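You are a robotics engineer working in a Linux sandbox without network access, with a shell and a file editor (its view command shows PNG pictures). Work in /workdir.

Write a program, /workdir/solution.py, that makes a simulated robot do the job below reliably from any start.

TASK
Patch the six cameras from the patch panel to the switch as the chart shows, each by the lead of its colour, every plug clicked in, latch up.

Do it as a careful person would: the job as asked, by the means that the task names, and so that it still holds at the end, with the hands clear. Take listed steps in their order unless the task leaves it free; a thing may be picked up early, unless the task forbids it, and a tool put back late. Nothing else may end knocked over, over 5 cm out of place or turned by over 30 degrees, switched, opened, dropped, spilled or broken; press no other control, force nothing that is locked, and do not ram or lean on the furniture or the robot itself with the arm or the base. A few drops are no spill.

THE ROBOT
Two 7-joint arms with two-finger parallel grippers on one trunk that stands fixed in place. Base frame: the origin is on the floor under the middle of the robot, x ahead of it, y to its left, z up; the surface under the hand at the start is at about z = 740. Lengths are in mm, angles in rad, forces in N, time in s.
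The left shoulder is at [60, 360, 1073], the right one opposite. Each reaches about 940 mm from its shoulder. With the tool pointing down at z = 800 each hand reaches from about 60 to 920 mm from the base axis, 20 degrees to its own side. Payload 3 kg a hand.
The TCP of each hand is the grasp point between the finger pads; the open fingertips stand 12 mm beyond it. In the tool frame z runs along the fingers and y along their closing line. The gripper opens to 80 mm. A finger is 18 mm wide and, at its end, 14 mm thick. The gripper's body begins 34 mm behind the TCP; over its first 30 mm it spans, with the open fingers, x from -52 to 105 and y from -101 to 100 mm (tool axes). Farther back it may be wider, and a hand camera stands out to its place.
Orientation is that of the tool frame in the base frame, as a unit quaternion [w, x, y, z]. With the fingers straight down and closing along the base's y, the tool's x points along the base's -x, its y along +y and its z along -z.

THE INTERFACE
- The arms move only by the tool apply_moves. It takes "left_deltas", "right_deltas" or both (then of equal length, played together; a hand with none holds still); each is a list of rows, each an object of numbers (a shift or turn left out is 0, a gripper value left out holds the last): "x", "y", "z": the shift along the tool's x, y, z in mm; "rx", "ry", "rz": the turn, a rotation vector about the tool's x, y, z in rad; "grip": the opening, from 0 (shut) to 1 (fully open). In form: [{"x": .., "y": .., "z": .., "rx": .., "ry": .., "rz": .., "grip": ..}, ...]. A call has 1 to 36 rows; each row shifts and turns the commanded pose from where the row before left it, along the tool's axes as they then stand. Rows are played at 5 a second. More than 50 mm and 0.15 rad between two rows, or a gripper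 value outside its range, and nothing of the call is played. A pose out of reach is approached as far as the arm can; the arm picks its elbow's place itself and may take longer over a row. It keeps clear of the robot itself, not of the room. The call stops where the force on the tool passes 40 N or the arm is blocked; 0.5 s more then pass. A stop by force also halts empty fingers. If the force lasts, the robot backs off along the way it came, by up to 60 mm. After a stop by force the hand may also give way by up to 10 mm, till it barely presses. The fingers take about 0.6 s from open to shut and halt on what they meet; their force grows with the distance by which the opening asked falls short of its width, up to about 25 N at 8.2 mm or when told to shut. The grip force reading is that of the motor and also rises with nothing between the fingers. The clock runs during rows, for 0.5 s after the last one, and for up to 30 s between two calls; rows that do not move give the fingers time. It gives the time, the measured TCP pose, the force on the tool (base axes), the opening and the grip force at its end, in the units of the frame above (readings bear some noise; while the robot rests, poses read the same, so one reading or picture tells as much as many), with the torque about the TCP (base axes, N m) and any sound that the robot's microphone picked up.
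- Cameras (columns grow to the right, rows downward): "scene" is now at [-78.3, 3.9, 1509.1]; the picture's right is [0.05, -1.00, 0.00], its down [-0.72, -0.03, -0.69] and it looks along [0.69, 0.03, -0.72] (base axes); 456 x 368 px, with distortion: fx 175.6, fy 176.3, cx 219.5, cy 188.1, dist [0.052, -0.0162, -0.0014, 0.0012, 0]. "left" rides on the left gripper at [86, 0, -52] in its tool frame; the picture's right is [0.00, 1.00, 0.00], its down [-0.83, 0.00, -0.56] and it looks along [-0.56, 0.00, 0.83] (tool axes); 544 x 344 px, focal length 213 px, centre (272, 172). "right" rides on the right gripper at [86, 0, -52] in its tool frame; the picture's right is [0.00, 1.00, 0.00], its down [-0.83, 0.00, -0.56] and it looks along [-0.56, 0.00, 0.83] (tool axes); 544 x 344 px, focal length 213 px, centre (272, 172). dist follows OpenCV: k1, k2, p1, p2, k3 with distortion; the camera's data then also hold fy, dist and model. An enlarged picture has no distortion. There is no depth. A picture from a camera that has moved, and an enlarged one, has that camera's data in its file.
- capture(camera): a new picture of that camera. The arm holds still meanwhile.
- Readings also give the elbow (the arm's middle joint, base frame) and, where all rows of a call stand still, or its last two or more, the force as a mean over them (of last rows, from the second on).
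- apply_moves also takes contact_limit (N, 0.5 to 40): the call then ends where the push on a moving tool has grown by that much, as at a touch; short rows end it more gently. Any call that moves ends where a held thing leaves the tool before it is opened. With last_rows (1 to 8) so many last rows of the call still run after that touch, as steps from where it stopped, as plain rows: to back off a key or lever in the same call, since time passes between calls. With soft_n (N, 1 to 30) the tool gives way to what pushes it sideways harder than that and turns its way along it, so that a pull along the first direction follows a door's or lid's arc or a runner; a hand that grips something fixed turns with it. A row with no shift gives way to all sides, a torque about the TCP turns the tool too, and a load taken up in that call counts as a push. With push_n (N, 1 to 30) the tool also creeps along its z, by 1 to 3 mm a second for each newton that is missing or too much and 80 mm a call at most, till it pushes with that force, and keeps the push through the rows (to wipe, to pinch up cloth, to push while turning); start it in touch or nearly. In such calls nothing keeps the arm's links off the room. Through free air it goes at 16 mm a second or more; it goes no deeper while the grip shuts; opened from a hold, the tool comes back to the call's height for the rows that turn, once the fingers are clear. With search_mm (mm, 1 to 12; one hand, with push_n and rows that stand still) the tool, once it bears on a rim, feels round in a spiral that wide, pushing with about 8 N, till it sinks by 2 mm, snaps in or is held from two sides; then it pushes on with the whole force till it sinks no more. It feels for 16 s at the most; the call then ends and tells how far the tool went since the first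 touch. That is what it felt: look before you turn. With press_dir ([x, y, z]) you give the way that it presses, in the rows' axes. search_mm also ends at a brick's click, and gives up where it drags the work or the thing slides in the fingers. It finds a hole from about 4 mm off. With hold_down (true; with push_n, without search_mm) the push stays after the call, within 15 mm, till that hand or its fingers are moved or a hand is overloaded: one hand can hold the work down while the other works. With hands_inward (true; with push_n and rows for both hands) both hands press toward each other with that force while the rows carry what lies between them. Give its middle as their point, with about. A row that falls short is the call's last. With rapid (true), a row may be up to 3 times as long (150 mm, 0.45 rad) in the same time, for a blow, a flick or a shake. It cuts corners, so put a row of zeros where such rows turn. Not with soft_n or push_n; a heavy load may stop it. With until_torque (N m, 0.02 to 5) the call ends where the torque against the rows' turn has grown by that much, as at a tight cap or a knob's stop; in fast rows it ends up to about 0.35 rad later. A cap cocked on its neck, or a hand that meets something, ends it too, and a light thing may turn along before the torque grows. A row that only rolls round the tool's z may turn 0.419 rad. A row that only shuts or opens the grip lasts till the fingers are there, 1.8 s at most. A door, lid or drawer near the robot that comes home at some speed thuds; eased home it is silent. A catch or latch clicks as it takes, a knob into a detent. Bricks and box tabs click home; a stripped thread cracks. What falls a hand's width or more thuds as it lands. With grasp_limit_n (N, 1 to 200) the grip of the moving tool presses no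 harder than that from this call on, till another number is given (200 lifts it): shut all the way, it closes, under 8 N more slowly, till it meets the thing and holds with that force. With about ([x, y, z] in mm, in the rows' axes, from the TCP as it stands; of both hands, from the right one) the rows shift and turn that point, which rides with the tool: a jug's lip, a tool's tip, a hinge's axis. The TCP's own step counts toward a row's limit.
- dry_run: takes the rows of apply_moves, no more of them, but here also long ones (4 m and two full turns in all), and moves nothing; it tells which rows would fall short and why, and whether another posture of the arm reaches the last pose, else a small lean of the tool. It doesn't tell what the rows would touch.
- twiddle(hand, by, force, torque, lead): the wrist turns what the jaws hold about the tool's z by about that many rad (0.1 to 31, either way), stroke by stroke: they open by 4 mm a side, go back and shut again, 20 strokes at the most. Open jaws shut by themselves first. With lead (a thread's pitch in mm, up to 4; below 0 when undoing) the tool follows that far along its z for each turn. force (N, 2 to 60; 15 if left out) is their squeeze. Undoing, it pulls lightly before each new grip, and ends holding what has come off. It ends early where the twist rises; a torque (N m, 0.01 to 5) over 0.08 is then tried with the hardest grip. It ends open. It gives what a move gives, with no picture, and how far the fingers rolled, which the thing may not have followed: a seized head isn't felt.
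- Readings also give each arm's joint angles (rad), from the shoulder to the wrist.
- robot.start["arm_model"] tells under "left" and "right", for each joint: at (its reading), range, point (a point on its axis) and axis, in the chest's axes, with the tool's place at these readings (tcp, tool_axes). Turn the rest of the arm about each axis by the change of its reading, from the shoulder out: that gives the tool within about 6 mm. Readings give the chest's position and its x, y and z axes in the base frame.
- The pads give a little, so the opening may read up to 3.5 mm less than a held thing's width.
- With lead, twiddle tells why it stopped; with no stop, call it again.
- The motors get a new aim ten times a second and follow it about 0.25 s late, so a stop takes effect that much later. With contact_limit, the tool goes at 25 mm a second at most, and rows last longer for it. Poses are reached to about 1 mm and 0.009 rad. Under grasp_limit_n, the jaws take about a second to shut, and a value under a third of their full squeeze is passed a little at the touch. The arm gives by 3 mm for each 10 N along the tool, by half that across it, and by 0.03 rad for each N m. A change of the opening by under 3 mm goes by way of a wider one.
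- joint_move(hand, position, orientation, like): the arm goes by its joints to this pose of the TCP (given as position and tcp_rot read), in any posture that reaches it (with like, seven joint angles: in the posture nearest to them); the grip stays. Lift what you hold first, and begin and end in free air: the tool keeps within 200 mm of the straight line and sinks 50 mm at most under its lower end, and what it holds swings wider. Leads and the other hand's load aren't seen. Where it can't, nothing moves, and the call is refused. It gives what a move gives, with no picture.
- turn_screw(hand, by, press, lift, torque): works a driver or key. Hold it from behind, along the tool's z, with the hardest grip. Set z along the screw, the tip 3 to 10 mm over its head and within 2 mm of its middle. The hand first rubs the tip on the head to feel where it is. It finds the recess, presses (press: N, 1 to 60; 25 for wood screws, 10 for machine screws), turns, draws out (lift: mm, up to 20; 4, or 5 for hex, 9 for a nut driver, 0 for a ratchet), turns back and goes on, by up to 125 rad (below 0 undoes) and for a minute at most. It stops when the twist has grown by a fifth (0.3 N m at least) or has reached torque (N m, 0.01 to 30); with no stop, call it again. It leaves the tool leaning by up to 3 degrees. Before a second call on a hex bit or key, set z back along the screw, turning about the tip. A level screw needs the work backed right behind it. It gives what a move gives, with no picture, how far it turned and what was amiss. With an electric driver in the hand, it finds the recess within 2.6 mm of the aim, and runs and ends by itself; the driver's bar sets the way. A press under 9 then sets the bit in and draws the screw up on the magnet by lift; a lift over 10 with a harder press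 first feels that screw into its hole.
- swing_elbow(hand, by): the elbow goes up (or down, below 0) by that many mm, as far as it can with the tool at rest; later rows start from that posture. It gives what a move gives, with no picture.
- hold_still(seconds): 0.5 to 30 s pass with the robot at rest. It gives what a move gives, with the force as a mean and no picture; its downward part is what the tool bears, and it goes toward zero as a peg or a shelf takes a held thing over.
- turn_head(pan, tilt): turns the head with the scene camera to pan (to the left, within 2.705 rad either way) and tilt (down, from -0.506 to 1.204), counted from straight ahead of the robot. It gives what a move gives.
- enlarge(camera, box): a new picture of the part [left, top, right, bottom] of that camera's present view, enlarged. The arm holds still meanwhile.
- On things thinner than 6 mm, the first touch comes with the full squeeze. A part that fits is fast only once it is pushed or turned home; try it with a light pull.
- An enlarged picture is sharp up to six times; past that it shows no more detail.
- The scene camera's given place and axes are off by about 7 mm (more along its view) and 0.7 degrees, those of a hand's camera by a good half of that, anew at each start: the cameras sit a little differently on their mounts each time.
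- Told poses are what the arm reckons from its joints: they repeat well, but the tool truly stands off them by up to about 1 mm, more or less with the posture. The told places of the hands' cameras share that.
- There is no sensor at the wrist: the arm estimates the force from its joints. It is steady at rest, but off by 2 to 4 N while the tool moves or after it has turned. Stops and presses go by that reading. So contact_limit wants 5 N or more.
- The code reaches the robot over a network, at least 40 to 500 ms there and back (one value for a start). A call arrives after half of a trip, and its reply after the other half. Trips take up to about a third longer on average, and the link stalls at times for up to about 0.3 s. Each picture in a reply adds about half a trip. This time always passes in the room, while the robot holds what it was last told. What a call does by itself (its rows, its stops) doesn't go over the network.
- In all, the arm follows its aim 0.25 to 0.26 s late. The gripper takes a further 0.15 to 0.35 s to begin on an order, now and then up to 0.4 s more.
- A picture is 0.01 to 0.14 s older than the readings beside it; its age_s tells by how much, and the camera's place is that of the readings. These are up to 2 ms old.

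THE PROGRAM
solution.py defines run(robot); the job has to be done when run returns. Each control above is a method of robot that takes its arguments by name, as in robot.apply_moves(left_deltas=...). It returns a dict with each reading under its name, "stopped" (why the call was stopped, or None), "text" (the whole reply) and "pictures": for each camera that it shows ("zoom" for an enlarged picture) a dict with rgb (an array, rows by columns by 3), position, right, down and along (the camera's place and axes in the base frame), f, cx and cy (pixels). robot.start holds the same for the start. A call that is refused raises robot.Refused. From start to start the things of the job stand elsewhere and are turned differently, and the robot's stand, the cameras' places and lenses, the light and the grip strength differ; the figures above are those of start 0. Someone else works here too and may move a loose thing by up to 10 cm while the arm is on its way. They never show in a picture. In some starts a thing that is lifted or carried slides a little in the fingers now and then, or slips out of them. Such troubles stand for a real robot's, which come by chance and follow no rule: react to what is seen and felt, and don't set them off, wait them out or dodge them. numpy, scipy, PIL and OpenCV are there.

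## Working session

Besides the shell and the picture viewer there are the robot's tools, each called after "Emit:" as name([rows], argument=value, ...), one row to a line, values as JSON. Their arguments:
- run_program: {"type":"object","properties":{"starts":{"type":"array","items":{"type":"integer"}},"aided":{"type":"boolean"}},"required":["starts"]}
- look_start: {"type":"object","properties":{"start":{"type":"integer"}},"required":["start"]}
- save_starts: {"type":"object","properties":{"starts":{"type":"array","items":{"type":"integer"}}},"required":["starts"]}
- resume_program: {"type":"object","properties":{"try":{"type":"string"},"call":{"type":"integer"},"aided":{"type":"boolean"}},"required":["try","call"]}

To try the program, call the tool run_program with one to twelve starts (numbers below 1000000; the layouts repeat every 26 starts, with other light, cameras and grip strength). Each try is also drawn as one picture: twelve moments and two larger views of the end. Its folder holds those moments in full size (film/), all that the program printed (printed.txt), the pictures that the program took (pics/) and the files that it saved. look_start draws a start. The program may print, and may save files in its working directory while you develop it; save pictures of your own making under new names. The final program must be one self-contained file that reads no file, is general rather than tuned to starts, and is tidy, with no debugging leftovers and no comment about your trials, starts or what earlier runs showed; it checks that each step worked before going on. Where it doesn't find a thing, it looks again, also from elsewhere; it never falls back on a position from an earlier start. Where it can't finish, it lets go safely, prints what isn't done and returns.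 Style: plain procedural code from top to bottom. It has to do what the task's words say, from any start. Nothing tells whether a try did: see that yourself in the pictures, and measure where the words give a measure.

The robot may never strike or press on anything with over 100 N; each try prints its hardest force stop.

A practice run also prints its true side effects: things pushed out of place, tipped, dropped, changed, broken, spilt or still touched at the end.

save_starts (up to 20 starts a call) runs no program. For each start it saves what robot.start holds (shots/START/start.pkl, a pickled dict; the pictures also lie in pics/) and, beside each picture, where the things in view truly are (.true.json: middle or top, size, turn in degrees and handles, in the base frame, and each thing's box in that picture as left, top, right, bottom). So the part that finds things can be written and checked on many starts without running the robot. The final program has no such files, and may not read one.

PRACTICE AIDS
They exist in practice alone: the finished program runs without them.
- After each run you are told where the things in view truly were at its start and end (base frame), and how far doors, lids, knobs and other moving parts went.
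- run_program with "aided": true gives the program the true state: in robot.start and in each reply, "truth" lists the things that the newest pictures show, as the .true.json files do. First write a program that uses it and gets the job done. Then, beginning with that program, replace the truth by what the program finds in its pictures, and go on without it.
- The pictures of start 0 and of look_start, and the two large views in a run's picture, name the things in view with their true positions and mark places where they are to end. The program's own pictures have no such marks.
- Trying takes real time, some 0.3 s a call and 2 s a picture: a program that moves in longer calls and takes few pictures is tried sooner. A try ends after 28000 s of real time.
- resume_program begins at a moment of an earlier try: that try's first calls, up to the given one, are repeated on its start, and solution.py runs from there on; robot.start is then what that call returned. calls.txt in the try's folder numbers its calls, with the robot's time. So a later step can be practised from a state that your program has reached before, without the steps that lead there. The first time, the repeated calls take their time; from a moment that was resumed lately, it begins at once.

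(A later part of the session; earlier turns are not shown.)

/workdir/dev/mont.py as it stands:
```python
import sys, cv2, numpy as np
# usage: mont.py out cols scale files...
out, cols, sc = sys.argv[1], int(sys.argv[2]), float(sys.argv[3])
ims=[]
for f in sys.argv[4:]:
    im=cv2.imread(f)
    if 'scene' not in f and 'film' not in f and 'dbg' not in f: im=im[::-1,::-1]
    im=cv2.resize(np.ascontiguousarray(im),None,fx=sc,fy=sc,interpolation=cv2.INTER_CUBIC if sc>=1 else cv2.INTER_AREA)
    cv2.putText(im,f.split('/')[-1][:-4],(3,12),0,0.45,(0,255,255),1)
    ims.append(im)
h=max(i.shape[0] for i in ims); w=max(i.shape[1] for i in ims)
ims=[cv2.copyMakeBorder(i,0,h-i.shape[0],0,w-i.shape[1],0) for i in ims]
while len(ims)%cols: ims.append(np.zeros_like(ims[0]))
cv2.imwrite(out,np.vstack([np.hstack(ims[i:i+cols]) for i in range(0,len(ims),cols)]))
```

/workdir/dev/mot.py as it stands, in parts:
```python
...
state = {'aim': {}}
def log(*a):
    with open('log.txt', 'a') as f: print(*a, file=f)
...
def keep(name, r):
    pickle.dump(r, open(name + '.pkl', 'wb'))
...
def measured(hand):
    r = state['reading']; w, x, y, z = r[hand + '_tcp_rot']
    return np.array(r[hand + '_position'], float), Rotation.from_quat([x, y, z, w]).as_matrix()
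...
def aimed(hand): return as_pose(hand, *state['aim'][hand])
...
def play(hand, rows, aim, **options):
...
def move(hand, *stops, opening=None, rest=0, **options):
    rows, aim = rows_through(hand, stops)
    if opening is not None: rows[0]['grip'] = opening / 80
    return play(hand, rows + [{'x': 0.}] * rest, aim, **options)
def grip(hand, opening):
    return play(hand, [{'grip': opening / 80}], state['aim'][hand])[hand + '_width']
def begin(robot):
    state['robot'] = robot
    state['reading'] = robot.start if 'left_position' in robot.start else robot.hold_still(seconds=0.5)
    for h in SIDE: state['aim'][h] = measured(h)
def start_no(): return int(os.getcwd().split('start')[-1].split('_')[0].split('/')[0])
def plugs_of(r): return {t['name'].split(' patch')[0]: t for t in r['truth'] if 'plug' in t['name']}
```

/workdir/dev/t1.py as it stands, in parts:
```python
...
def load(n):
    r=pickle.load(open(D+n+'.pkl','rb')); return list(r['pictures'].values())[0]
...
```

View /workdir/runs/008_start0/film.png

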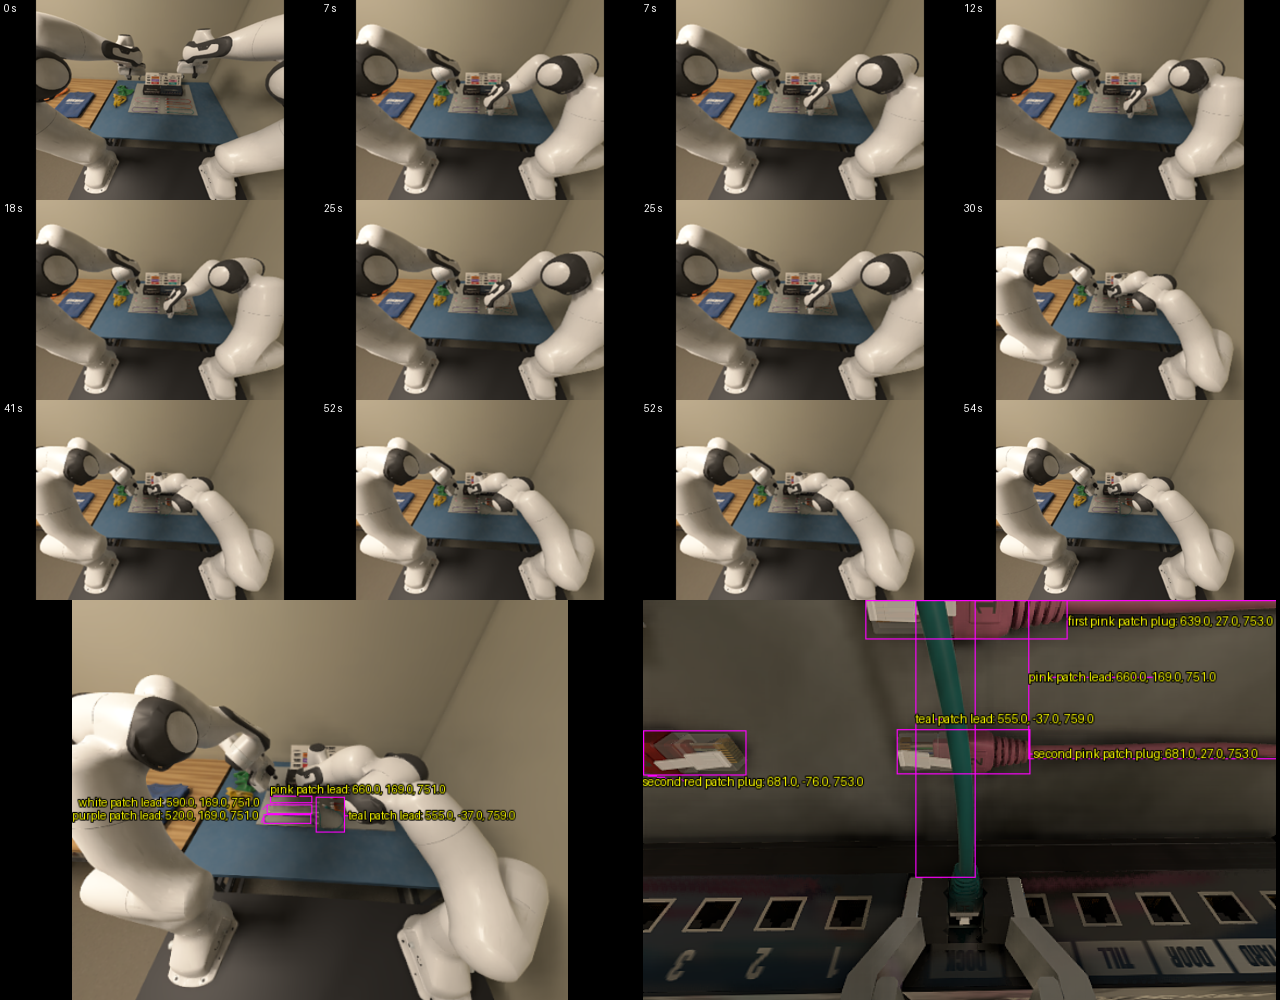

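```bash
cd /workdir; python3 - <<'EOF'
import json,numpy as np
np.set_printoptions(precision=2,suppress=True)
N={'first teal':(-236,-51.5),'second teal':(-194,-51.5),'first orange':(-166,-51.5),'second orange':(-124,-51.5),'first red':(-96,-51.5),'second red':(-54,-51.5)}
for a,b in (('teal','purple'),('orange','white'),('red','pink')):
    for k in ('first ','second '): N[k+b]=(N[k+a][0],51.5)
K={}
for s in range(26):
    T={}
    for c in ('scene','left','right'):
        for t in json.load(open(f'/workdir/shots/{s}/pics/000_{c}.true.json'))['things']: T[t['name']]=t
    A=np.array([complex(*N[k]) for k in N if k+' patch plug' in T]); B=np.array([complex(*T[k+' patch plug']['centre'][:2]) for k in N if k+' patch plug' in T])
    d=sum(complex(*T[b+' patch lead']['centre'][:2])-complex(*T[a+' patch lead']['centre'][:2]) for a,b in (('teal','purple'),('orange','white'),('red','pink')))
    yaw=np.angle(d/1j); o=(B-A*np.exp(1j*yaw)).mean()
    K[s]=[round(o.real,1),round(o.imag,1),round(np.degrees(yaw),2)]
    print(s,*K[s],abs(B-A*np.exp(1j*yaw)-o).max().round(1),T['first red patch plug']['centre'][2],T['first red patch plug']['yaw'],len(T),end=' | ')
json.dump({k:[float(x) for x in v] for k,v in K.items()},open('/workdir/dev/kits.json','w'))
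EOF
cat > dev/e1.py <<'EOF'
import json
def run(robot):
    begin(robot); n = start_no()
    kx, ky, kyaw = json.load(open('/workdir/dev/kits.json'))[str(n % 26)]
    def kit(x, y, z, yaw=0, pitch=0):
        q = complex(kx, ky) + complex(x, y) * np.exp(1j * np.radians(kyaw))
        return np.array([q.real, q.imag, z, yaw + kyaw, pitch])
    offs = [(0, 0, 0, 0), (2, 0, 0, 2), (0, -2, -2, 0), (2.5, 2.5, -1.5, -1.5), (0, 4, 0, -3.5), (1, 0, -1, 0)][n // 26 % 6]
    for hand, other, s, jy, flip, (dy, dz) in (('right', 'left', -1, -164, 0, offs[:2]), ('left', 'right', 1, 164, 1, offs[2:])):
        yaw = -s * 180 * flip; pitch = -12 if flip else 12
        yg = -s * 90 - (-s * 180 * flip)
        move(other, (kit(-215, -s * 330, 1000), 45))
        move(hand, (kit(-236, s * 58, 800, yg, pitch), 45), opening=26)
        move(hand, (kit(-236, s * 58, 774, yg, pitch), 12), (kit(-236, s * 58, 760.5, yg, pitch), 4))
        grip(hand, 0)
        z = measured(hand)[0][2]
        move(hand, (kit(-236, s * 58, 820, yg, pitch), 20), (kit(-180, s * 100, 830, yg / 2 + yaw / 2, pitch), 25), (kit(-100, jy, 810, yaw, pitch), 25), rest=2)
        keep(hand + '_held', dict(robot.enlarge(camera=hand, box=[182, 180, 362, 294] if flip else [200, 215, 344, 306]), pose=measured(hand)))
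        zi = 786.2 + z - 753 + dz
        move(hand, (kit(-45, jy + dy, zi, yaw, pitch), 20), (kit(-33, jy + dy, zi, yaw, pitch), 4), rest=2)
        R = state['aim'][hand][1]
        d = [float(v) for v in R.T @ (kit(1, 0, 0) - kit(0, 0, 0))[:3]]
        log('SEARCH', dy, dz)
        play(hand, [{'x': 0.}] * 5, state['aim'][hand], push_n=10, search_mm=5, press_dir=d)
        r = robot.enlarge(camera=hand, box=[182, 180, 362, 294] if flip else [200, 215, 344, 306])
        log([t for t in plugs_of(r).values()])
        grip(hand, 16)
        move(hand, (aimed(hand) + [0, 0, 120, 0, 0], 20))
        move(hand, (kit(-215, s * 100, 1000, 0, -15), 45), opening=80)
        robot.capture(camera=hand)
EOF
cat dev/mot.py dev/e1.py > solution.py
```

```text
0 734.8 -24.8 -0.15 0.6 753.0 0.0 16 | 1 743.5 82.1 -0.59 0.6 753.0 -1.0 16 | 2 742.9 21.5 2.08 0.6 753.0 2.0 16 | 3 750.1 -124.6 -0.64 0.7 753.0 -1.0 16 | 4 791.9 -29.0 0.89 0.7 753.0 1.0 16 | 5 794.4 63.8 -2.67 0.3 753.0 -3.0 16 | 6 757.0 20.0 -0.89 0.6 753.0 -1.0 16 | 7 747.5 -87.5 0.3 0.8 753.0 0.0 16 | 8 786.9 -27.2 2.22 0.6 753.0 2.0 16 | 9 739.5 -137.6 -0.74 0.6 753.0 -1.0 16 | 10 746.9 -128.4 -2.23 0.6 753.0 -2.0 16 | 11 745.9 10.8 -1.33 0.6 753.0 -1.0 16 | 12 756.5 -21.1 -0.74 0.7 753.0 -1.0 16 | 13 786.9 -75.5 0.59 0.9 753.0 1.0 16 | 14 752.0 -75.1 -1.83 0.7 753.0 -2.0 16 | 15 742.0 -125.9 1.19 0.6 753.0 1.0 16 | 16 787.0 20.4 -1.19 0.6 753.0 -1.0 16 | 17 757.9 -31.0 0.89 0.7 753.0 1.0 16 | 18 744.8 -25.9 -1.78 0.8 753.0 -2.0 16 | 19 787.0 14.3 -0.89 0.7 753.0 -1.0 16 | 20 736.9 -36.3 -2.37 0.7 753.0 -2.0 16 | 21 737.0 -130.4 0.94 0.8 753.0 1.0 16 | 22 735.9 -29.0 -1.34 0.6 753.0 -1.0 16 | 23 746.0 22.0 1.04 0.5 753.0 1.0 16 | 24 742.7 -79.9 -2.08 0.8 753.0 -2.0 16 | 25 736.9 -21.8 -1.33 0.6 753.0 -1.0 16 | 
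```

Emit:
run_program(starts=[0,26,52,78,104,130], aided=true)

```text
start 0: the program ran to its end; ended at 76 s after 27 calls; force stops 0; side effects: none; picture: runs/011_start0/film.png
truly, at the start (base frame, mm): orange patch lead middle [589.0, -218.0, 751.0]; first orange patch plug middle [568.0, -76.0, 753.0], turned 0.0 degrees; second orange patch plug middle [611.0, -76.0, 753.0], turned 0.0 degrees; purple patch lead middle [520.0, 169.0, 751.0]; first purple patch plug middle [499.0, 27.0, 753.0], turned 180.0 degrees; second purple patch plug middle [541.0, 27.0, 753.0], turned 180.0 degrees; red patch lead middle [659.0, -218.0, 751.0]; first red patch plug middle [638.0, -76.0, 753.0], turned 0.0 degrees; second red patch plug middle [681.0, -76.0, 753.0], turned 0.0 degrees; white patch lead middle [590.0, 169.0, 751.0]; first white patch plug middle [569.0, 27.0, 753.0], turned 180.0 degrees; second white patch plug middle [611.0, 27.0, 753.0], turned 180.0 degrees; pink patch lead middle [660.0, 169.0, 751.0]; first pink patch plug middle [639.0, 27.0, 753.0], turned 180.0 degrees; second pink patch plug middle [681.0, 27.0, 753.0], turned 180.0 degrees; teal patch lead middle [519.0, -218.0, 751.0]
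truly, at the end (base frame, mm): orange patch lead middle [590.0, -218.0, 751.0]; first orange patch plug middle [569.0, -76.0, 753.0], turned 0.0 degrees; second orange patch plug middle [611.0, -76.0, 753.0], turned 0.0 degrees; purple patch lead middle [647.0, 110.0, 762.0]; first purple patch plug middle [727.0, 139.0, 786.0], turned -90.0 degrees; second purple patch plug middle [534.0, -3.0, 756.0], turned -30.0 degrees; red patch lead middle [659.0, -218.0, 751.0]; first red patch plug middle [639.0, -76.0, 753.0], turned 0.0 degrees; second red patch plug middle [680.0, -76.0, 753.0], turned 0.0 degrees; white patch lead middle [590.0, 169.0, 751.0]; first white patch plug middle [569.0, 27.0, 753.0], turned -180.0 degrees; second white patch plug middle [611.0, 27.0, 753.0], turned 180.0 degrees; pink patch lead middle [660.0, 169.0, 751.0]; first pink patch plug middle [639.0, 27.0, 753.0], turned -180.0 degrees; second pink patch plug middle [681.0, 27.0, 753.0], turned 179.0 degrees; teal patch lead middle [573.0, -221.0, 759.0]

start 26: the program ran to its end; ended at 79 s after 27 calls; force stops 0; side effects: none; picture: runs/011_start26/film.png
truly, at the start (base frame, mm): orange patch lead middle [589.0, -218.0, 751.0]; first orange patch plug middle [568.0, -76.0, 753.0], turned 0.0 degrees; second orange patch plug middle [611.0, -76.0, 753.0], turned 0.0 degrees; purple patch lead middle [520.0, 169.0, 751.0]; first purple patch plug middle [499.0, 27.0, 753.0], turned 180.0 degrees; second purple patch plug middle [541.0, 27.0, 753.0], turned 180.0 degrees; red patch lead middle [659.0, -218.0, 751.0]; first red patch plug middle [638.0, -76.0, 753.0], turned 0.0 degrees; second red patch plug middle [681.0, -76.0, 753.0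], turned 0.0 degrees; white patch lead middle [590.0, 169.0, 751.0]; first white patch plug middle [569.0, 27.0, 753.0], turned 180.0 degrees; second white patch plug middle [611.0, 27.0, 753.0], turned 180.0 degrees; pink patch lead middle [660.0, 169.0, 751.0]; first pink patch plug middle [639.0, 27.0, 753.0], turned 180.0 degrees; second pink patch plug middle [681.0, 27.0, 753.0], turned 180.0 degrees; teal patch lead middle [519.0, -218.0, 751.0]
truly, at the end (base frame, mm): orange patch lead middle [590.0, -217.0, 751.0]; first orange patch plug middle [569.0, -76.0, 753.0], turned 0.0 degrees; second orange patch plug middle [611.0, -76.0, 753.0], turned 0.0 degrees; purple patch lead middle [641.0, 112.0, 765.0]; first purple patch plug middle [627.0, 205.0, 759.0], turned -58.0 degrees; second purple patch plug middle [522.0, 9.0, 755.0], turned -124.0 degrees; red patch lead middle [659.0, -218.0, 751.0]; first red patch plug middle [639.0, -76.0, 753.0], turned 0.0 degrees; second red patch plug middle [681.0, -76.0, 753.0], turned 0.0 degrees; white patch lead middle [590.0, 169.0, 751.0]; first white patch plug middle [570.0, 27.0, 753.0], turned -180.0 degrees; second white patch plug middle [611.0, 27.0, 753.0], turned 180.0 degrees; pink patch lead middle [660.0, 169.0, 751.0]; first pink patch plug middle [639.0, 27.0, 753.0], turned -180.0 degrees; second pink patch plug middle [681.0, 27.0, 753.0], turned -180.0 degrees; teal patch lead middle [573.0, -221.0, 759.0]

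start 52: the program ran to its end; ended at 65 s after 27 calls; force stops 0; side effects: none; picture: runs/011_start52/film.png
truly, at the start (base frame, mm): orange patch lead middle [589.0, -218.0, 751.0]; first orange patch plug middle [568.0, -76.0, 753.0], turned 0.0 degrees; second orange patch plug middle [610.0, -76.0, 753.0], turned 0.0 degrees; purple patch lead middle [520.0, 169.0, 751.0]; first purple patch plug middle [499.0, 27.0, 753.0], turned 180.0 degrees; second purple patch plug middle [541.0, 27.0, 753.0], turned 180.0 degrees; red patch lead middle [659.0, -218.0, 751.0]; first red patch plug middle [638.0, -77.0, 753.0], turned 0.0 degrees; second red patch plug middle [680.0, -77.0, 753.0], turned 0.0 degrees; white patch lead middle [590.0, 168.0, 751.0]; first white patch plug middle [569.0, 27.0, 753.0], turned 180.0 degrees; second white patch plug middle [611.0, 27.0, 753.0], turned 180.0 degrees; pink patch lead middle [660.0, 168.0, 751.0]; first pink patch plug middle [639.0, 27.0, 753.0], turned 180.0 degrees; second pink patch plug middle [681.0, 27.0, 753.0], turned 180.0 degrees; teal patch lead middle [519.0, -218.0, 751.0]
truly, at the end (base frame, mm): orange patch lead middle [590.0, -218.0, 751.0]; first orange patch plug middle [568.0, -76.0, 753.0], turned 0.0 degrees; second orange patch plug middle [611.0, -77.0, 753.0], turned 0.0 degrees; purple patch lead middle [649.0, 109.0, 762.0]; first purple patch plug middle [727.0, 139.0, 786.0], turned -90.0 degrees; second purple patch plug middle [533.0, -2.0, 756.0], turned -31.0 degrees; red patch lead middle [659.0, -218.0, 751.0]; first red patch plug middle [638.0, -77.0, 753.0], turned 0.0 degrees; second red patch plug middle [680.0, -77.0, 753.0], turned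 0.0 degrees; white patch lead middle [590.0, 168.0, 751.0]; first white patch plug middle [569.0, 27.0, 753.0], turned 180.0 degrees; second white patch plug middle [611.0, 27.0, 753.0], turned 180.0 degrees; pink patch lead middle [660.0, 168.0, 751.0]; first pink patch plug middle [639.0, 27.0, 753.0], turned -180.0 degrees; second pink patch plug middle [681.0, 27.0, 753.0], turned 179.0 degrees; teal patch lead middle [572.0, -221.0, 759.0]

start 78: the program ran to its end; ended at 81 s after 27 calls; force stops 1, the hardest at 40 N; side effects: none; picture: runs/011_start78/film.png
truly, at the start (base frame, mm): orange patch lead middle [589.0, -218.0, 751.0]; first orange patch plug middle [568.0, -76.0, 753.0], turned 0.0 degrees; second orange patch plug middle [610.0, -76.0, 753.0], turned 0.0 degrees; purple patch lead middle [520.0, 169.0, 751.0]; first purple patch plug middle [499.0, 27.0, 753.0], turned 180.0 degrees; second purple patch plug middle [541.0, 27.0, 753.0], turned 180.0 degrees; red patch lead middle [659.0, -218.0, 751.0]; first red patch plug middle [638.0, -77.0, 753.0], turned 0.0 degrees; second red patch plug middle [680.0, -77.0, 753.0], turned 0.0 degrees; white patch lead middle [590.0, 168.0, 751.0]; first white patch plug middle [569.0, 27.0, 753.0], turned 180.0 degrees; second white patch plug middle [611.0, 27.0, 753.0], turned 180.0 degrees; pink patch lead middle [660.0, 168.0, 751.0]; first pink patch plug middle [639.0, 27.0, 753.0], turned 180.0 degrees; second pink patch plug middle [681.0, 27.0, 753.0], turned 180.0 degrees; teal patch lead middle [519.0, -218.0, 751.0]
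truly, at the end (base frame, mm): orange patch lead middle [590.0, -218.0, 751.0]; first orange patch plug middle [568.0, -76.0, 753.0], turned 0.0 degrees; second orange patch plug middle [611.0, -77.0, 753.0], turned 0.0 degrees; purple patch lead middle [642.0, 97.0, 768.0]; first purple patch plug middle [626.0, 194.0, 758.0], turned -70.0 degrees; second purple patch plug middle [514.0, 11.0, 756.0], turned 165.0 degrees; red patch lead middle [659.0, -218.0, 751.0]; first red patch plug middle [639.0, -77.0, 753.0], turned 0.0 degrees; second red patch plug middle [681.0, -77.0, 753.0], turned 0.0 degrees; white patch lead middle [590.0, 168.0, 751.0]; first white patch plug middle [569.0, 27.0, 753.0], turned -179.0 degrees; second white patch plug middle [611.0, 27.0, 753.0], turned 180.0 degrees; pink patch lead middle [660.0, 168.0, 751.0]; first pink patch plug middle [639.0, 27.0, 753.0], turned -180.0 degrees; second pink patch plug middle [681.0, 27.0, 753.0], turned -180.0 degrees; teal patch lead middle [573.0, -221.0, 759.0]

start 104: the program ran to its end; ended at 80 s after 27 calls; force stops 0; side effects: none; picture: runs/011_start104/film.png
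truly, at the start (base frame, mm): orange patch lead middle [589.0, -218.0, 751.0]; first orange patch plug middle [568.0, -76.0, 753.0], turned 0.0 degrees; second orange patch plug middle [610.0, -76.0, 753.0], turned 0.0 degrees; purple patch lead middle [520.0, 169.0, 751.0]; first purple patch plug middle [499.0, 27.0, 753.0], turned 180.0 degrees; second purple patch plug middle [541.0, 27.0, 753.0], turned 180.0 degrees; red patch lead middle [659.0, -218.0, 751.0]; first red patch plug middle [638.0, -77.0, 753.0], turned 0.0 degrees; second red patch plug middle [680.0, -77.0, 753.0], turned 0.0 degrees; white patch lead middle [590.0, 168.0, 751.0]; first white patch plug middle [569.0, 27.0, 753.0], turned 180.0 degrees; second white patch plug middle [611.0, 27.0, 753.0], turned 180.0 degrees; pink patch lead middle [660.0, 168.0, 751.0]; first pink patch plug middle [639.0, 27.0, 753.0], turned 180.0 degrees; second pink patch plug middle [681.0, 27.0, 753.0], turned 180.0 degrees; teal patch lead middle [519.0, -218.0, 751.0]
truly, at the end (base frame, mm): orange patch lead middle [590.0, -218.0, 751.0]; first orange patch plug middle [568.0, -76.0, 753.0], turned 0.0 degrees; second orange patch plug middle [610.0, -77.0, 753.0], turned 0.0 degrees; purple patch lead middle [645.0, 112.0, 762.0]; first purple patch plug middle [725.0, 139.0, 786.0], turned -90.0 degrees; second purple patch plug middle [538.0, -4.0, 756.0], turned -26.0 degrees; red patch lead middle [659.0, -218.0, 751.0]; first red patch plug middle [638.0, -77.0, 753.0], turned 0.0 degrees; second red patch plug middle [680.0, -77.0, 753.0], turned 0.0 degrees; white patch lead middle [590.0, 168.0, 751.0]; first white patch plug middle [569.0, 27.0, 753.0], turned 180.0 degrees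; second white patch plug middle [611.0, 27.0, 753.0], turned 180.0 degrees; pink patch lead middle [660.0, 168.0, 751.0]; first pink patch plug middle [639.0, 27.0, 753.0], turned 180.0 degrees; second pink patch plug middle [681.0, 27.0, 753.0], turned 180.0 degrees; teal patch lead middle [572.0, -221.0, 759.0]

start 130: the program ran to its end; ended at 86 s after 27 calls; force stops 0; side effects: none; picture: runs/011_start130/film.png
truly, at the start (base frame, mm): orange patch lead middle [589.0, -218.0, 751.0]; first orange patch plug middle [568.0, -76.0, 753.0], turned 0.0 degrees; second orange patch plug middle [611.0, -76.0, 753.0], turned 0.0 degrees; purple patch lead middle [520.0, 169.0, 751.0]; first purple patch plug middle [499.0, 27.0, 753.0], turned 180.0 degrees; second purple patch plug middle [541.0, 27.0, 753.0], turned 180.0 degrees; red patch lead middle [659.0, -218.0, 751.0]; first red patch plug middle [638.0, -76.0, 753.0], turned 0.0 degrees; second red patch plug middle [681.0, -76.0, 753.0], turned 0.0 degrees; white patch lead middle [590.0, 169.0, 751.0]; first white patch plug middle [569.0, 27.0, 753.0], turned 180.0 degrees; second white patch plug middle [611.0, 27.0, 753.0], turned 180.0 degrees; pink patch lead middle [660.0, 169.0, 751.0]; first pink patch plug middle [639.0, 27.0, 753.0], turned 180.0 degrees; second pink patch plug middle [681.0, 27.0, 753.0], turned 180.0 degrees; teal patch lead middle [519.0, -218.0, 751.0]
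truly, at the end (base frame, mm): orange patch lead middle [590.0, -217.0, 751.0]; first orange patch plug middle [569.0, -76.0, 753.0], turned 0.0 degrees; second orange patch plug middle [611.0, -76.0, 753.0], turned 0.0 degrees; purple patch lead middle [634.0, 114.0, 766.0]; first purple patch plug middle [599.0, 204.0, 756.0], turned -60.0 degrees; second purple patch plug middle [519.0, 8.0, 755.0], turned -138.0 degrees; red patch lead middle [659.0, -218.0, 751.0]; first red patch plug middle [639.0, -76.0, 753.0], turned 0.0 degrees; second red patch plug middle [681.0, -76.0, 753.0], turned 0.0 degrees; white patch lead middle [590.0, 169.0, 751.0]; first white patch plug middle [570.0, 27.0, 753.0], turned -180.0 degrees; second white patch plug middle [611.0, 27.0, 753.0], turned -180.0 degrees; pink patch lead middle [660.0, 169.0, 751.0]; first pink patch plug middle [639.0, 27.0, 753.0], turned -180.0 degrees; second pink patch plug middle [681.0, 27.0, 753.0], turned -180.0 degrees; teal patch lead middle [573.0, -221.0, 759.0]
```

```bash
cd /workdir; for s in 0 26 52 78 104 130; do echo == $s; grep -B1 -A2 SEARCH runs/011_start$s/log.txt | grep -v '^--' | sed "s/'size': \[13.0, 10.0, 45.0\], //g" | cut -c1-520; done; python3 dev/mont.py pics/m3.png 4 0.8 runs/011_start{0,26,52,78,104,130}/pics/*zoom.png
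```

```text
== 0
  right t 17.5 aim [ 701.39 -188.67  794.41   -0.17   11.99] err [-0.39  0.37 -0.21 -0.05  0.06] F [-0.9, -0.8, 0.8] w 12.6 []
SEARCH 0 0
  right t 25.2 aim [ 701.39 -188.67  794.41   -0.17   11.99] err [20.21 -1.13  0.29  0.08 -0.06] F [-0.1, 0.3, 0.4] w 12.6 ['the right tool went since the first touch: [12.0, -1.7, 0.7]', 'heard: snap', 'stopped in row 5 (right hand): it sank and bears again, or is held from two sides; the commanded pose is now the measured one']
[{'name': 'first orange patch plug', 'centre': [569.0, -76.0, 753.0], 'yaw': 0.0, 'tilt': 90, 'foot_top_z': [748.0, 758.0]}, {'name': 'second orange patch plug', 'centre': [611.0, -76.0, 753.0], 'yaw': 0.0, 'tilt': 90, 'foot_top_z': [748.0, 758.0]}, {'name': 'first purple patch plug', 'centre': [499.0, 27.0, 753.0], 'yaw': 180.0, 'tilt': 90, 'foot_top_z': [748.0, 758.0]}, {'name': 'second purple patch plug', 'centre': [541.0, 27.0, 753.0], 'yaw': 180.0, 'tilt': 90, 'foot_top_z': [748.0, 758.0]}, {'name': 'first red
  left t 58.0 aim [ 702.24  139.26  794.98 -180.16  -11.99] err [ 0.56  0.74  0.52  0.63 -0.18] F [0.2, -0.6, -0.3] w 12.6 []
SEARCH 0 0
  left t 63.3 aim [ 702.24  139.26  794.98 -180.16  -11.99] err [18.16 -0.56 -0.38 -0.07  0.06] F [-2.3, -0.9, -0.9] w 12.6 ['the left tool went since the first touch: [12.0, -1.0, 0.0]', 'heard: snap', 'stopped in row 5 (left hand): it sank and bears again, or is held from two sides; the commanded pose is now the measured one']
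[{'name': 'first orange patch plug', 'centre': [569.0, -76.0, 753.0], 'yaw': 0.0, 'tilt': 90, 'foot_top_z': [748.0, 758.0]}, {'name': 'second orange patch plug', 'centre': [611.0, -76.0, 753.0], 'yaw': 0.0, 'tilt': 90, 'foot_top_z': [748.0, 758.0]}, {'name': 'first purple patch plug', 'centre': [727.0, 139.0, 786.0], 'yaw': -90.0, 'tilt': 90, 'foot_top_z': [781.0, 791.0]}, {'name': 'second purple patch plug', 'centre': [534.0, -3.0, 756.0], 'yaw': -30.0, 'tilt': 90, 'foot_top_z': [750.0, 762.0]}, {'name': 'first re
== 26
  right t 15.6 aim [ 701.41 -186.75  795.08   -0.17   11.99] err [-0.21 -0.15 -0.08 -0.05  0.18] F [-1.3, 0.6, -0.7] w 12.4 []
SEARCH 2 0
  right t 22.6 aim [ 701.41 -186.75  795.08   -0.17   11.99] err [18.49 -2.15 -0.38  0.42 -0.06] F [0.0, 0.5, -0.3] w 12.4 ['the right tool went since the first touch: [12.1, -2.4, 0.4]', 'heard: snap', 'stopped in row 5 (right hand): it sank and bears again, or is held from two sides; the commanded pose is now the measured one']
[{'name': 'first orange patch plug', 'centre': [569.0, -76.0, 753.0], 'yaw': 0.0, 'tilt': 90, 'foot_top_z': [748.0, 758.0]}, {'name': 'second orange patch plug', 'centre': [611.0, -76.0, 753.0], 'yaw': 0.0, 'tilt': 90, 'foot_top_z': [748.0, 758.0]}, {'name': 'first purple patch plug', 'centre': [499.0, 27.0, 753.0], 'yaw': 180.0, 'tilt': 90, 'foot_top_z': [748.0, 758.0]}, {'name': 'second purple patch plug', 'centre': [541.0, 27.0, 753.0], 'yaw': 180.0, 'tilt': 90, 'foot_top_z': [748.0, 758.0]}, {'name': 'first red
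  left t 50.7 aim [ 702.27  139.24  796.92 -180.16  -11.99] err [ 0.03  0.96 -0.22  0.36  0.06] F [2.4, 3.5, 5.3] w 12.6 []
SEARCH 0 2
  left t 68.4 aim [ 702.27  139.24  796.92 -180.16  -11.99] err [8.23 5.56 1.08 0.06 0.74] F [-1.0, -3.9, 1.8] w 12.4 ['the left tool went since the first touch: [1.3, 4.8, 1.8]']
[{'name': 'first orange patch plug', 'centre': [569.0, -76.0, 753.0], 'yaw': 0.0, 'tilt': 90, 'foot_top_z': [748.0, 758.0]}, {'name': 'second orange patch plug', 'centre': [611.0, -76.0, 753.0], 'yaw': 0.0, 'tilt': 90, 'foot_top_z': [748.0, 758.0]}, {'name': 'first purple patch plug', 'centre': [716.0, 144.0, 789.0], 'yaw': -90.0, 'tilt': 88, 'foot_top_z': [783.0, 795.0]}, {'name': 'second purple patch plug', 'centre': [532.0, -1.0, 756.0], 'yaw': -33.0, 'tilt': 90, 'foot_top_z': [750.0, 762.0]}, {'name': 'first re
== 52
  right t 14.8 aim [ 701.41 -188.74  793.06   -0.17   11.99] err [-0.11  0.04 -0.46 -0.05  0.18] F [-1.7, 0.1, -2.2] w 12.6 []
SEARCH 0 -2
  right t 21.4 aim [ 701.41 -188.74  793.06   -0.17   11.99] err [18.09  0.24  1.84  0.06  0.18] F [-3.7, -0.5, -0.6] w 12.6 ['the right tool went since the first touch: [12.0, -0.3, 2.1]', 'heard: snap', 'stopped in row 5 (right hand): it sank and bears again, or is held from two sides; the commanded pose is now the measured one']
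[{'name': 'first orange patch plug', 'centre': [568.0, -76.0, 753.0], 'yaw': 0.0, 'tilt': 90, 'foot_top_z': [748.0, 758.0]}, {'name': 'second orange patch plug', 'centre': [610.0, -76.0, 753.0], 'yaw': 0.0, 'tilt': 90, 'foot_top_z': [748.0, 758.0]}, {'name': 'first purple patch plug', 'centre': [499.0, 27.0, 753.0], 'yaw': 180.0, 'tilt': 90, 'foot_top_z': [748.0, 758.0]}, {'name': 'second purple patch plug', 'centre': [541.0, 27.0, 753.0], 'yaw': 180.0, 'tilt': 90, 'foot_top_z': [748.0, 758.0]}, {'name': 'first red
  left t 49.3 aim [ 702.25  137.34  794.88 -180.16  -11.99] err [ 0.55  1.06 -0.48  0.25  0.17] F [-1.9, -4.6, 0.5] w 12.6 []
SEARCH -2 0
  left t 55.4 aim [ 702.25  137.34  794.88 -180.16  -11.99] err [18.85  2.26 -0.38 -0.33  0.51] F [-4.0, -2.8, -0.1] w 12.6 ['the left tool went since the first touch: [12.2, 1.6, 0.1]', 'heard: snap', 'stopped in row 5 (left hand): it sank and bears again, or is held from two sides; the commanded pose is now the measured one']
[{'name': 'first orange patch plug', 'centre': [568.0, -76.0, 753.0], 'yaw': 0.0, 'tilt': 90, 'foot_top_z': [748.0, 758.0]}, {'name': 'second orange patch plug', 'centre': [611.0, -77.0, 753.0], 'yaw': 0.0, 'tilt': 90, 'foot_top_z': [748.0, 758.0]}, {'name': 'first purple patch plug', 'centre': [727.0, 139.0, 786.0], 'yaw': -90.0, 'tilt': 90, 'foot_top_z': [781.0, 791.0]}, {'name': 'second purple patch plug', 'centre': [533.0, -2.0, 756.0], 'yaw': -31.0, 'tilt': 90, 'foot_top_z': [750.0, 762.0]}, {'name': 'first re
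== 78
  right t 15.8 aim [ 701.39 -186.22  797.55   -0.17   11.99] err [-0.29  0.32  0.05  0.28  0.07] F [0.3, 0.8, -1.3] w 12.7 []
SEARCH 2.5 2.5
  right t 23.0 aim [ 701.39 -186.22  797.55   -0.17   11.99] err [19.01 -2.98 -2.85 -0.3  -0.51] F [0.0, 0.1, -1.5] w 12.7 ['the right tool went since the first touch: [12.4, -3.4, -2.7]', 'heard: snap', 'stopped in row 5 (right hand): it sank and bears again, or is held from two sides; the commanded pose is now the measured one']
[{'name': 'first orange patch plug', 'centre': [568.0, -76.0, 753.0], 'yaw': 0.0, 'tilt': 90, 'foot_top_z': [748.0, 758.0]}, {'name': 'second orange patch plug', 'centre': [611.0, -76.0, 753.0], 'yaw': 0.0, 'tilt': 90, 'foot_top_z': [748.0, 758.0]}, {'name': 'first purple patch plug', 'centre': [499.0, 27.0, 753.0], 'yaw': 180.0, 'tilt': 90, 'foot_top_z': [748.0, 758.0]}, {'name': 'second purple patch plug', 'centre': [541.0, 27.0, 753.0], 'yaw': 180.0, 'tilt': 90, 'foot_top_z': [748.0, 758.0]}, {'name': 'first red
  left t 52.4 aim [ 702.21  137.75  793.63 -180.16  -11.99] err [ 0.19  0.05 -0.03  0.28 -0.07] F [0.5, 3.8, -1.8] w 12.7 ['stops so far: 1, the hardest at 40 N']
SEARCH -1.5 -1.5
  left t 70.2 aim [ 702.21  137.75  793.63 -180.16  -11.99] err [7.09 5.75 7.17 0.18 0.4 ] F [-8.6, 5.6, -2.7] w 12.7 ['the left tool went since the first touch: [0.2, 5.7, 7.4]', 'stops so far: 1, the hardest at 40 N']
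[{'name': 'first orange patch plug', 'centre': [568.0, -76.0, 753.0], 'yaw': 0.0, 'tilt': 90, 'foot_top_z': [748.0, 758.0]}, {'name': 'second orange patch plug', 'centre': [611.0, -76.0, 753.0], 'yaw': 0.0, 'tilt': 90, 'foot_top_z': [748.0, 758.0]}, {'name': 'first purple patch plug', 'centre': [715.0, 142.0, 792.0], 'yaw': -90.0, 'tilt': 88, 'foot_top_z': [786.0, 797.0]}, {'name': 'second purple patch plug', 'centre': [529.0, 0.0, 756.0], 'yaw': -36.0, 'tilt': 90, 'foot_top_z': [750.0, 762.0]}, {'name': 'first red
== 104
  right t 17.2 aim [ 701.35 -188.68  798.83   -0.17   11.99] err [-0.55 -0.02  0.27  0.29  0.18] F [0.2, 1.6, 0.5] w 12.7 []
SEARCH 0 4
  right t 25.3 aim [ 701.35 -188.68  798.83   -0.17   11.99] err [19.25 -0.42 -4.13 -0.31 -0.17] F [-1.0, 2.5, 0.6] w 12.7 ['the right tool went since the first touch: [12.6, -0.6, -3.7]', 'heard: snap', 'stopped in row 5 (right hand): it sank and bears again, or is held from two sides; the commanded pose is now the measured one']
[{'name': 'first orange patch plug', 'centre': [568.0, -76.0, 753.0], 'yaw': 0.0, 'tilt': 90, 'foot_top_z': [748.0, 758.0]}, {'name': 'second orange patch plug', 'centre': [610.0, -76.0, 753.0], 'yaw': 0.0, 'tilt': 90, 'foot_top_z': [748.0, 758.0]}, {'name': 'first purple patch plug', 'centre': [499.0, 27.0, 753.0], 'yaw': 180.0, 'tilt': 90, 'foot_top_z': [748.0, 758.0]}, {'name': 'second purple patch plug', 'centre': [541.0, 27.0, 753.0], 'yaw': 180.0, 'tilt': 90, 'foot_top_z': [748.0, 758.0]}, {'name': 'first red
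  left t 55.7 aim [ 702.18  139.3   790.94 -180.16  -11.99] err [ 0.22  2.   -0.64  0.4   0.06] F [-7.8, -3.8, -2.5] w 12.7 []
SEARCH 0 -3.5
  left t 69.5 aim [ 702.18  139.3   790.94 -180.16  -11.99] err [16.62 -0.2  -1.04  0.67  0.85] F [-8.4, -3.5, -1.6] w 12.7 ['the left tool went since the first touch: [11.9, -1.4, -0.1]', 'stopped in row 5 (left hand): it sank and bears again, or is held from two sides; the commanded pose is now the measured one']
[{'name': 'first orange patch plug', 'centre': [568.0, -76.0, 753.0], 'yaw': 0.0, 'tilt': 90, 'foot_top_z': [748.0, 758.0]}, {'name': 'second orange patch plug', 'centre': [611.0, -76.0, 753.0], 'yaw': 0.0, 'tilt': 90, 'foot_top_z': [748.0, 758.0]}, {'name': 'first purple patch plug', 'centre': [726.0, 139.0, 783.0], 'yaw': -89.0, 'tilt': 99, 'foot_top_z': [775.0, 792.0]}, {'name': 'second purple patch plug', 'centre': [539.0, -4.0, 756.0], 'yaw': -25.0, 'tilt': 90, 'foot_top_z': [750.0, 761.0]}, {'name': 'first re
== 130
  right t 16.8 aim [ 701.37 -187.71  795.39   -0.17   11.99] err [0.13 0.21 0.31 0.04 0.07] F [-0.5, -1.6, 0.7] w 12.5 []
SEARCH 1 0
  right t 24.7 aim [ 701.37 -187.71  795.39   -0.17   11.99] err [19.43 -0.99  0.01  0.04 -0.4 ] F [0.7, 0.2, 1.1] w 12.5 ['the right tool went since the first touch: [12.3, -1.4, 0.2]', 'heard: snap', 'stopped in row 5 (right hand): it sank and bears again, or is held from two sides; the commanded pose is now the measured one']
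[{'name': 'first orange patch plug', 'centre': [569.0, -76.0, 753.0], 'yaw': 0.0, 'tilt': 90, 'foot_top_z': [748.0, 758.0]}, {'name': 'second orange patch plug', 'centre': [610.0, -76.0, 753.0], 'yaw': 0.0, 'tilt': 90, 'foot_top_z': [748.0, 758.0]}, {'name': 'first purple patch plug', 'centre': [499.0, 27.0, 753.0], 'yaw': 180.0, 'tilt': 90, 'foot_top_z': [748.0, 758.0]}, {'name': 'second purple patch plug', 'centre': [541.0, 27.0, 753.0], 'yaw': 180.0, 'tilt': 90, 'foot_top_z': [748.0, 758.0]}, {'name': 'first red
  left t 56.1 aim [ 702.27  138.24  795.61 -180.16  -11.99] err [-0.97 -0.24 -0.31  0.03  0.17] F [-6.4, -2.4, 3.0] w 12.5 []
SEARCH -1 0
  left t 74.2 aim [ 702.27  138.24  795.61 -180.16  -11.99] err [ 7.53  7.86  3.49 -0.11  0.4 ] F [-12.9, -2.2, 1.5] w 12.5 ['the left tool went since the first touch: [0.4, 8.2, 4.4]']
[{'name': 'first orange patch plug', 'centre': [569.0, -76.0, 753.0], 'yaw': 0.0, 'tilt': 90, 'foot_top_z': [748.0, 758.0]}, {'name': 'second orange patch plug', 'centre': [611.0, -76.0, 753.0], 'yaw': 0.0, 'tilt': 90, 'foot_top_z': [748.0, 758.0]}, {'name': 'first purple patch plug', 'centre': [715.0, 145.0, 789.0], 'yaw': -91.0, 'tilt': 86, 'foot_top_z': [783.0, 795.0]}, {'name': 'second purple patch plug', 'centre': [528.0, 0.0, 756.0], 'yaw': -36.0, 'tilt': 90, 'foot_top_z': [750.0, 762.0]}, {'name': 'first red
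```

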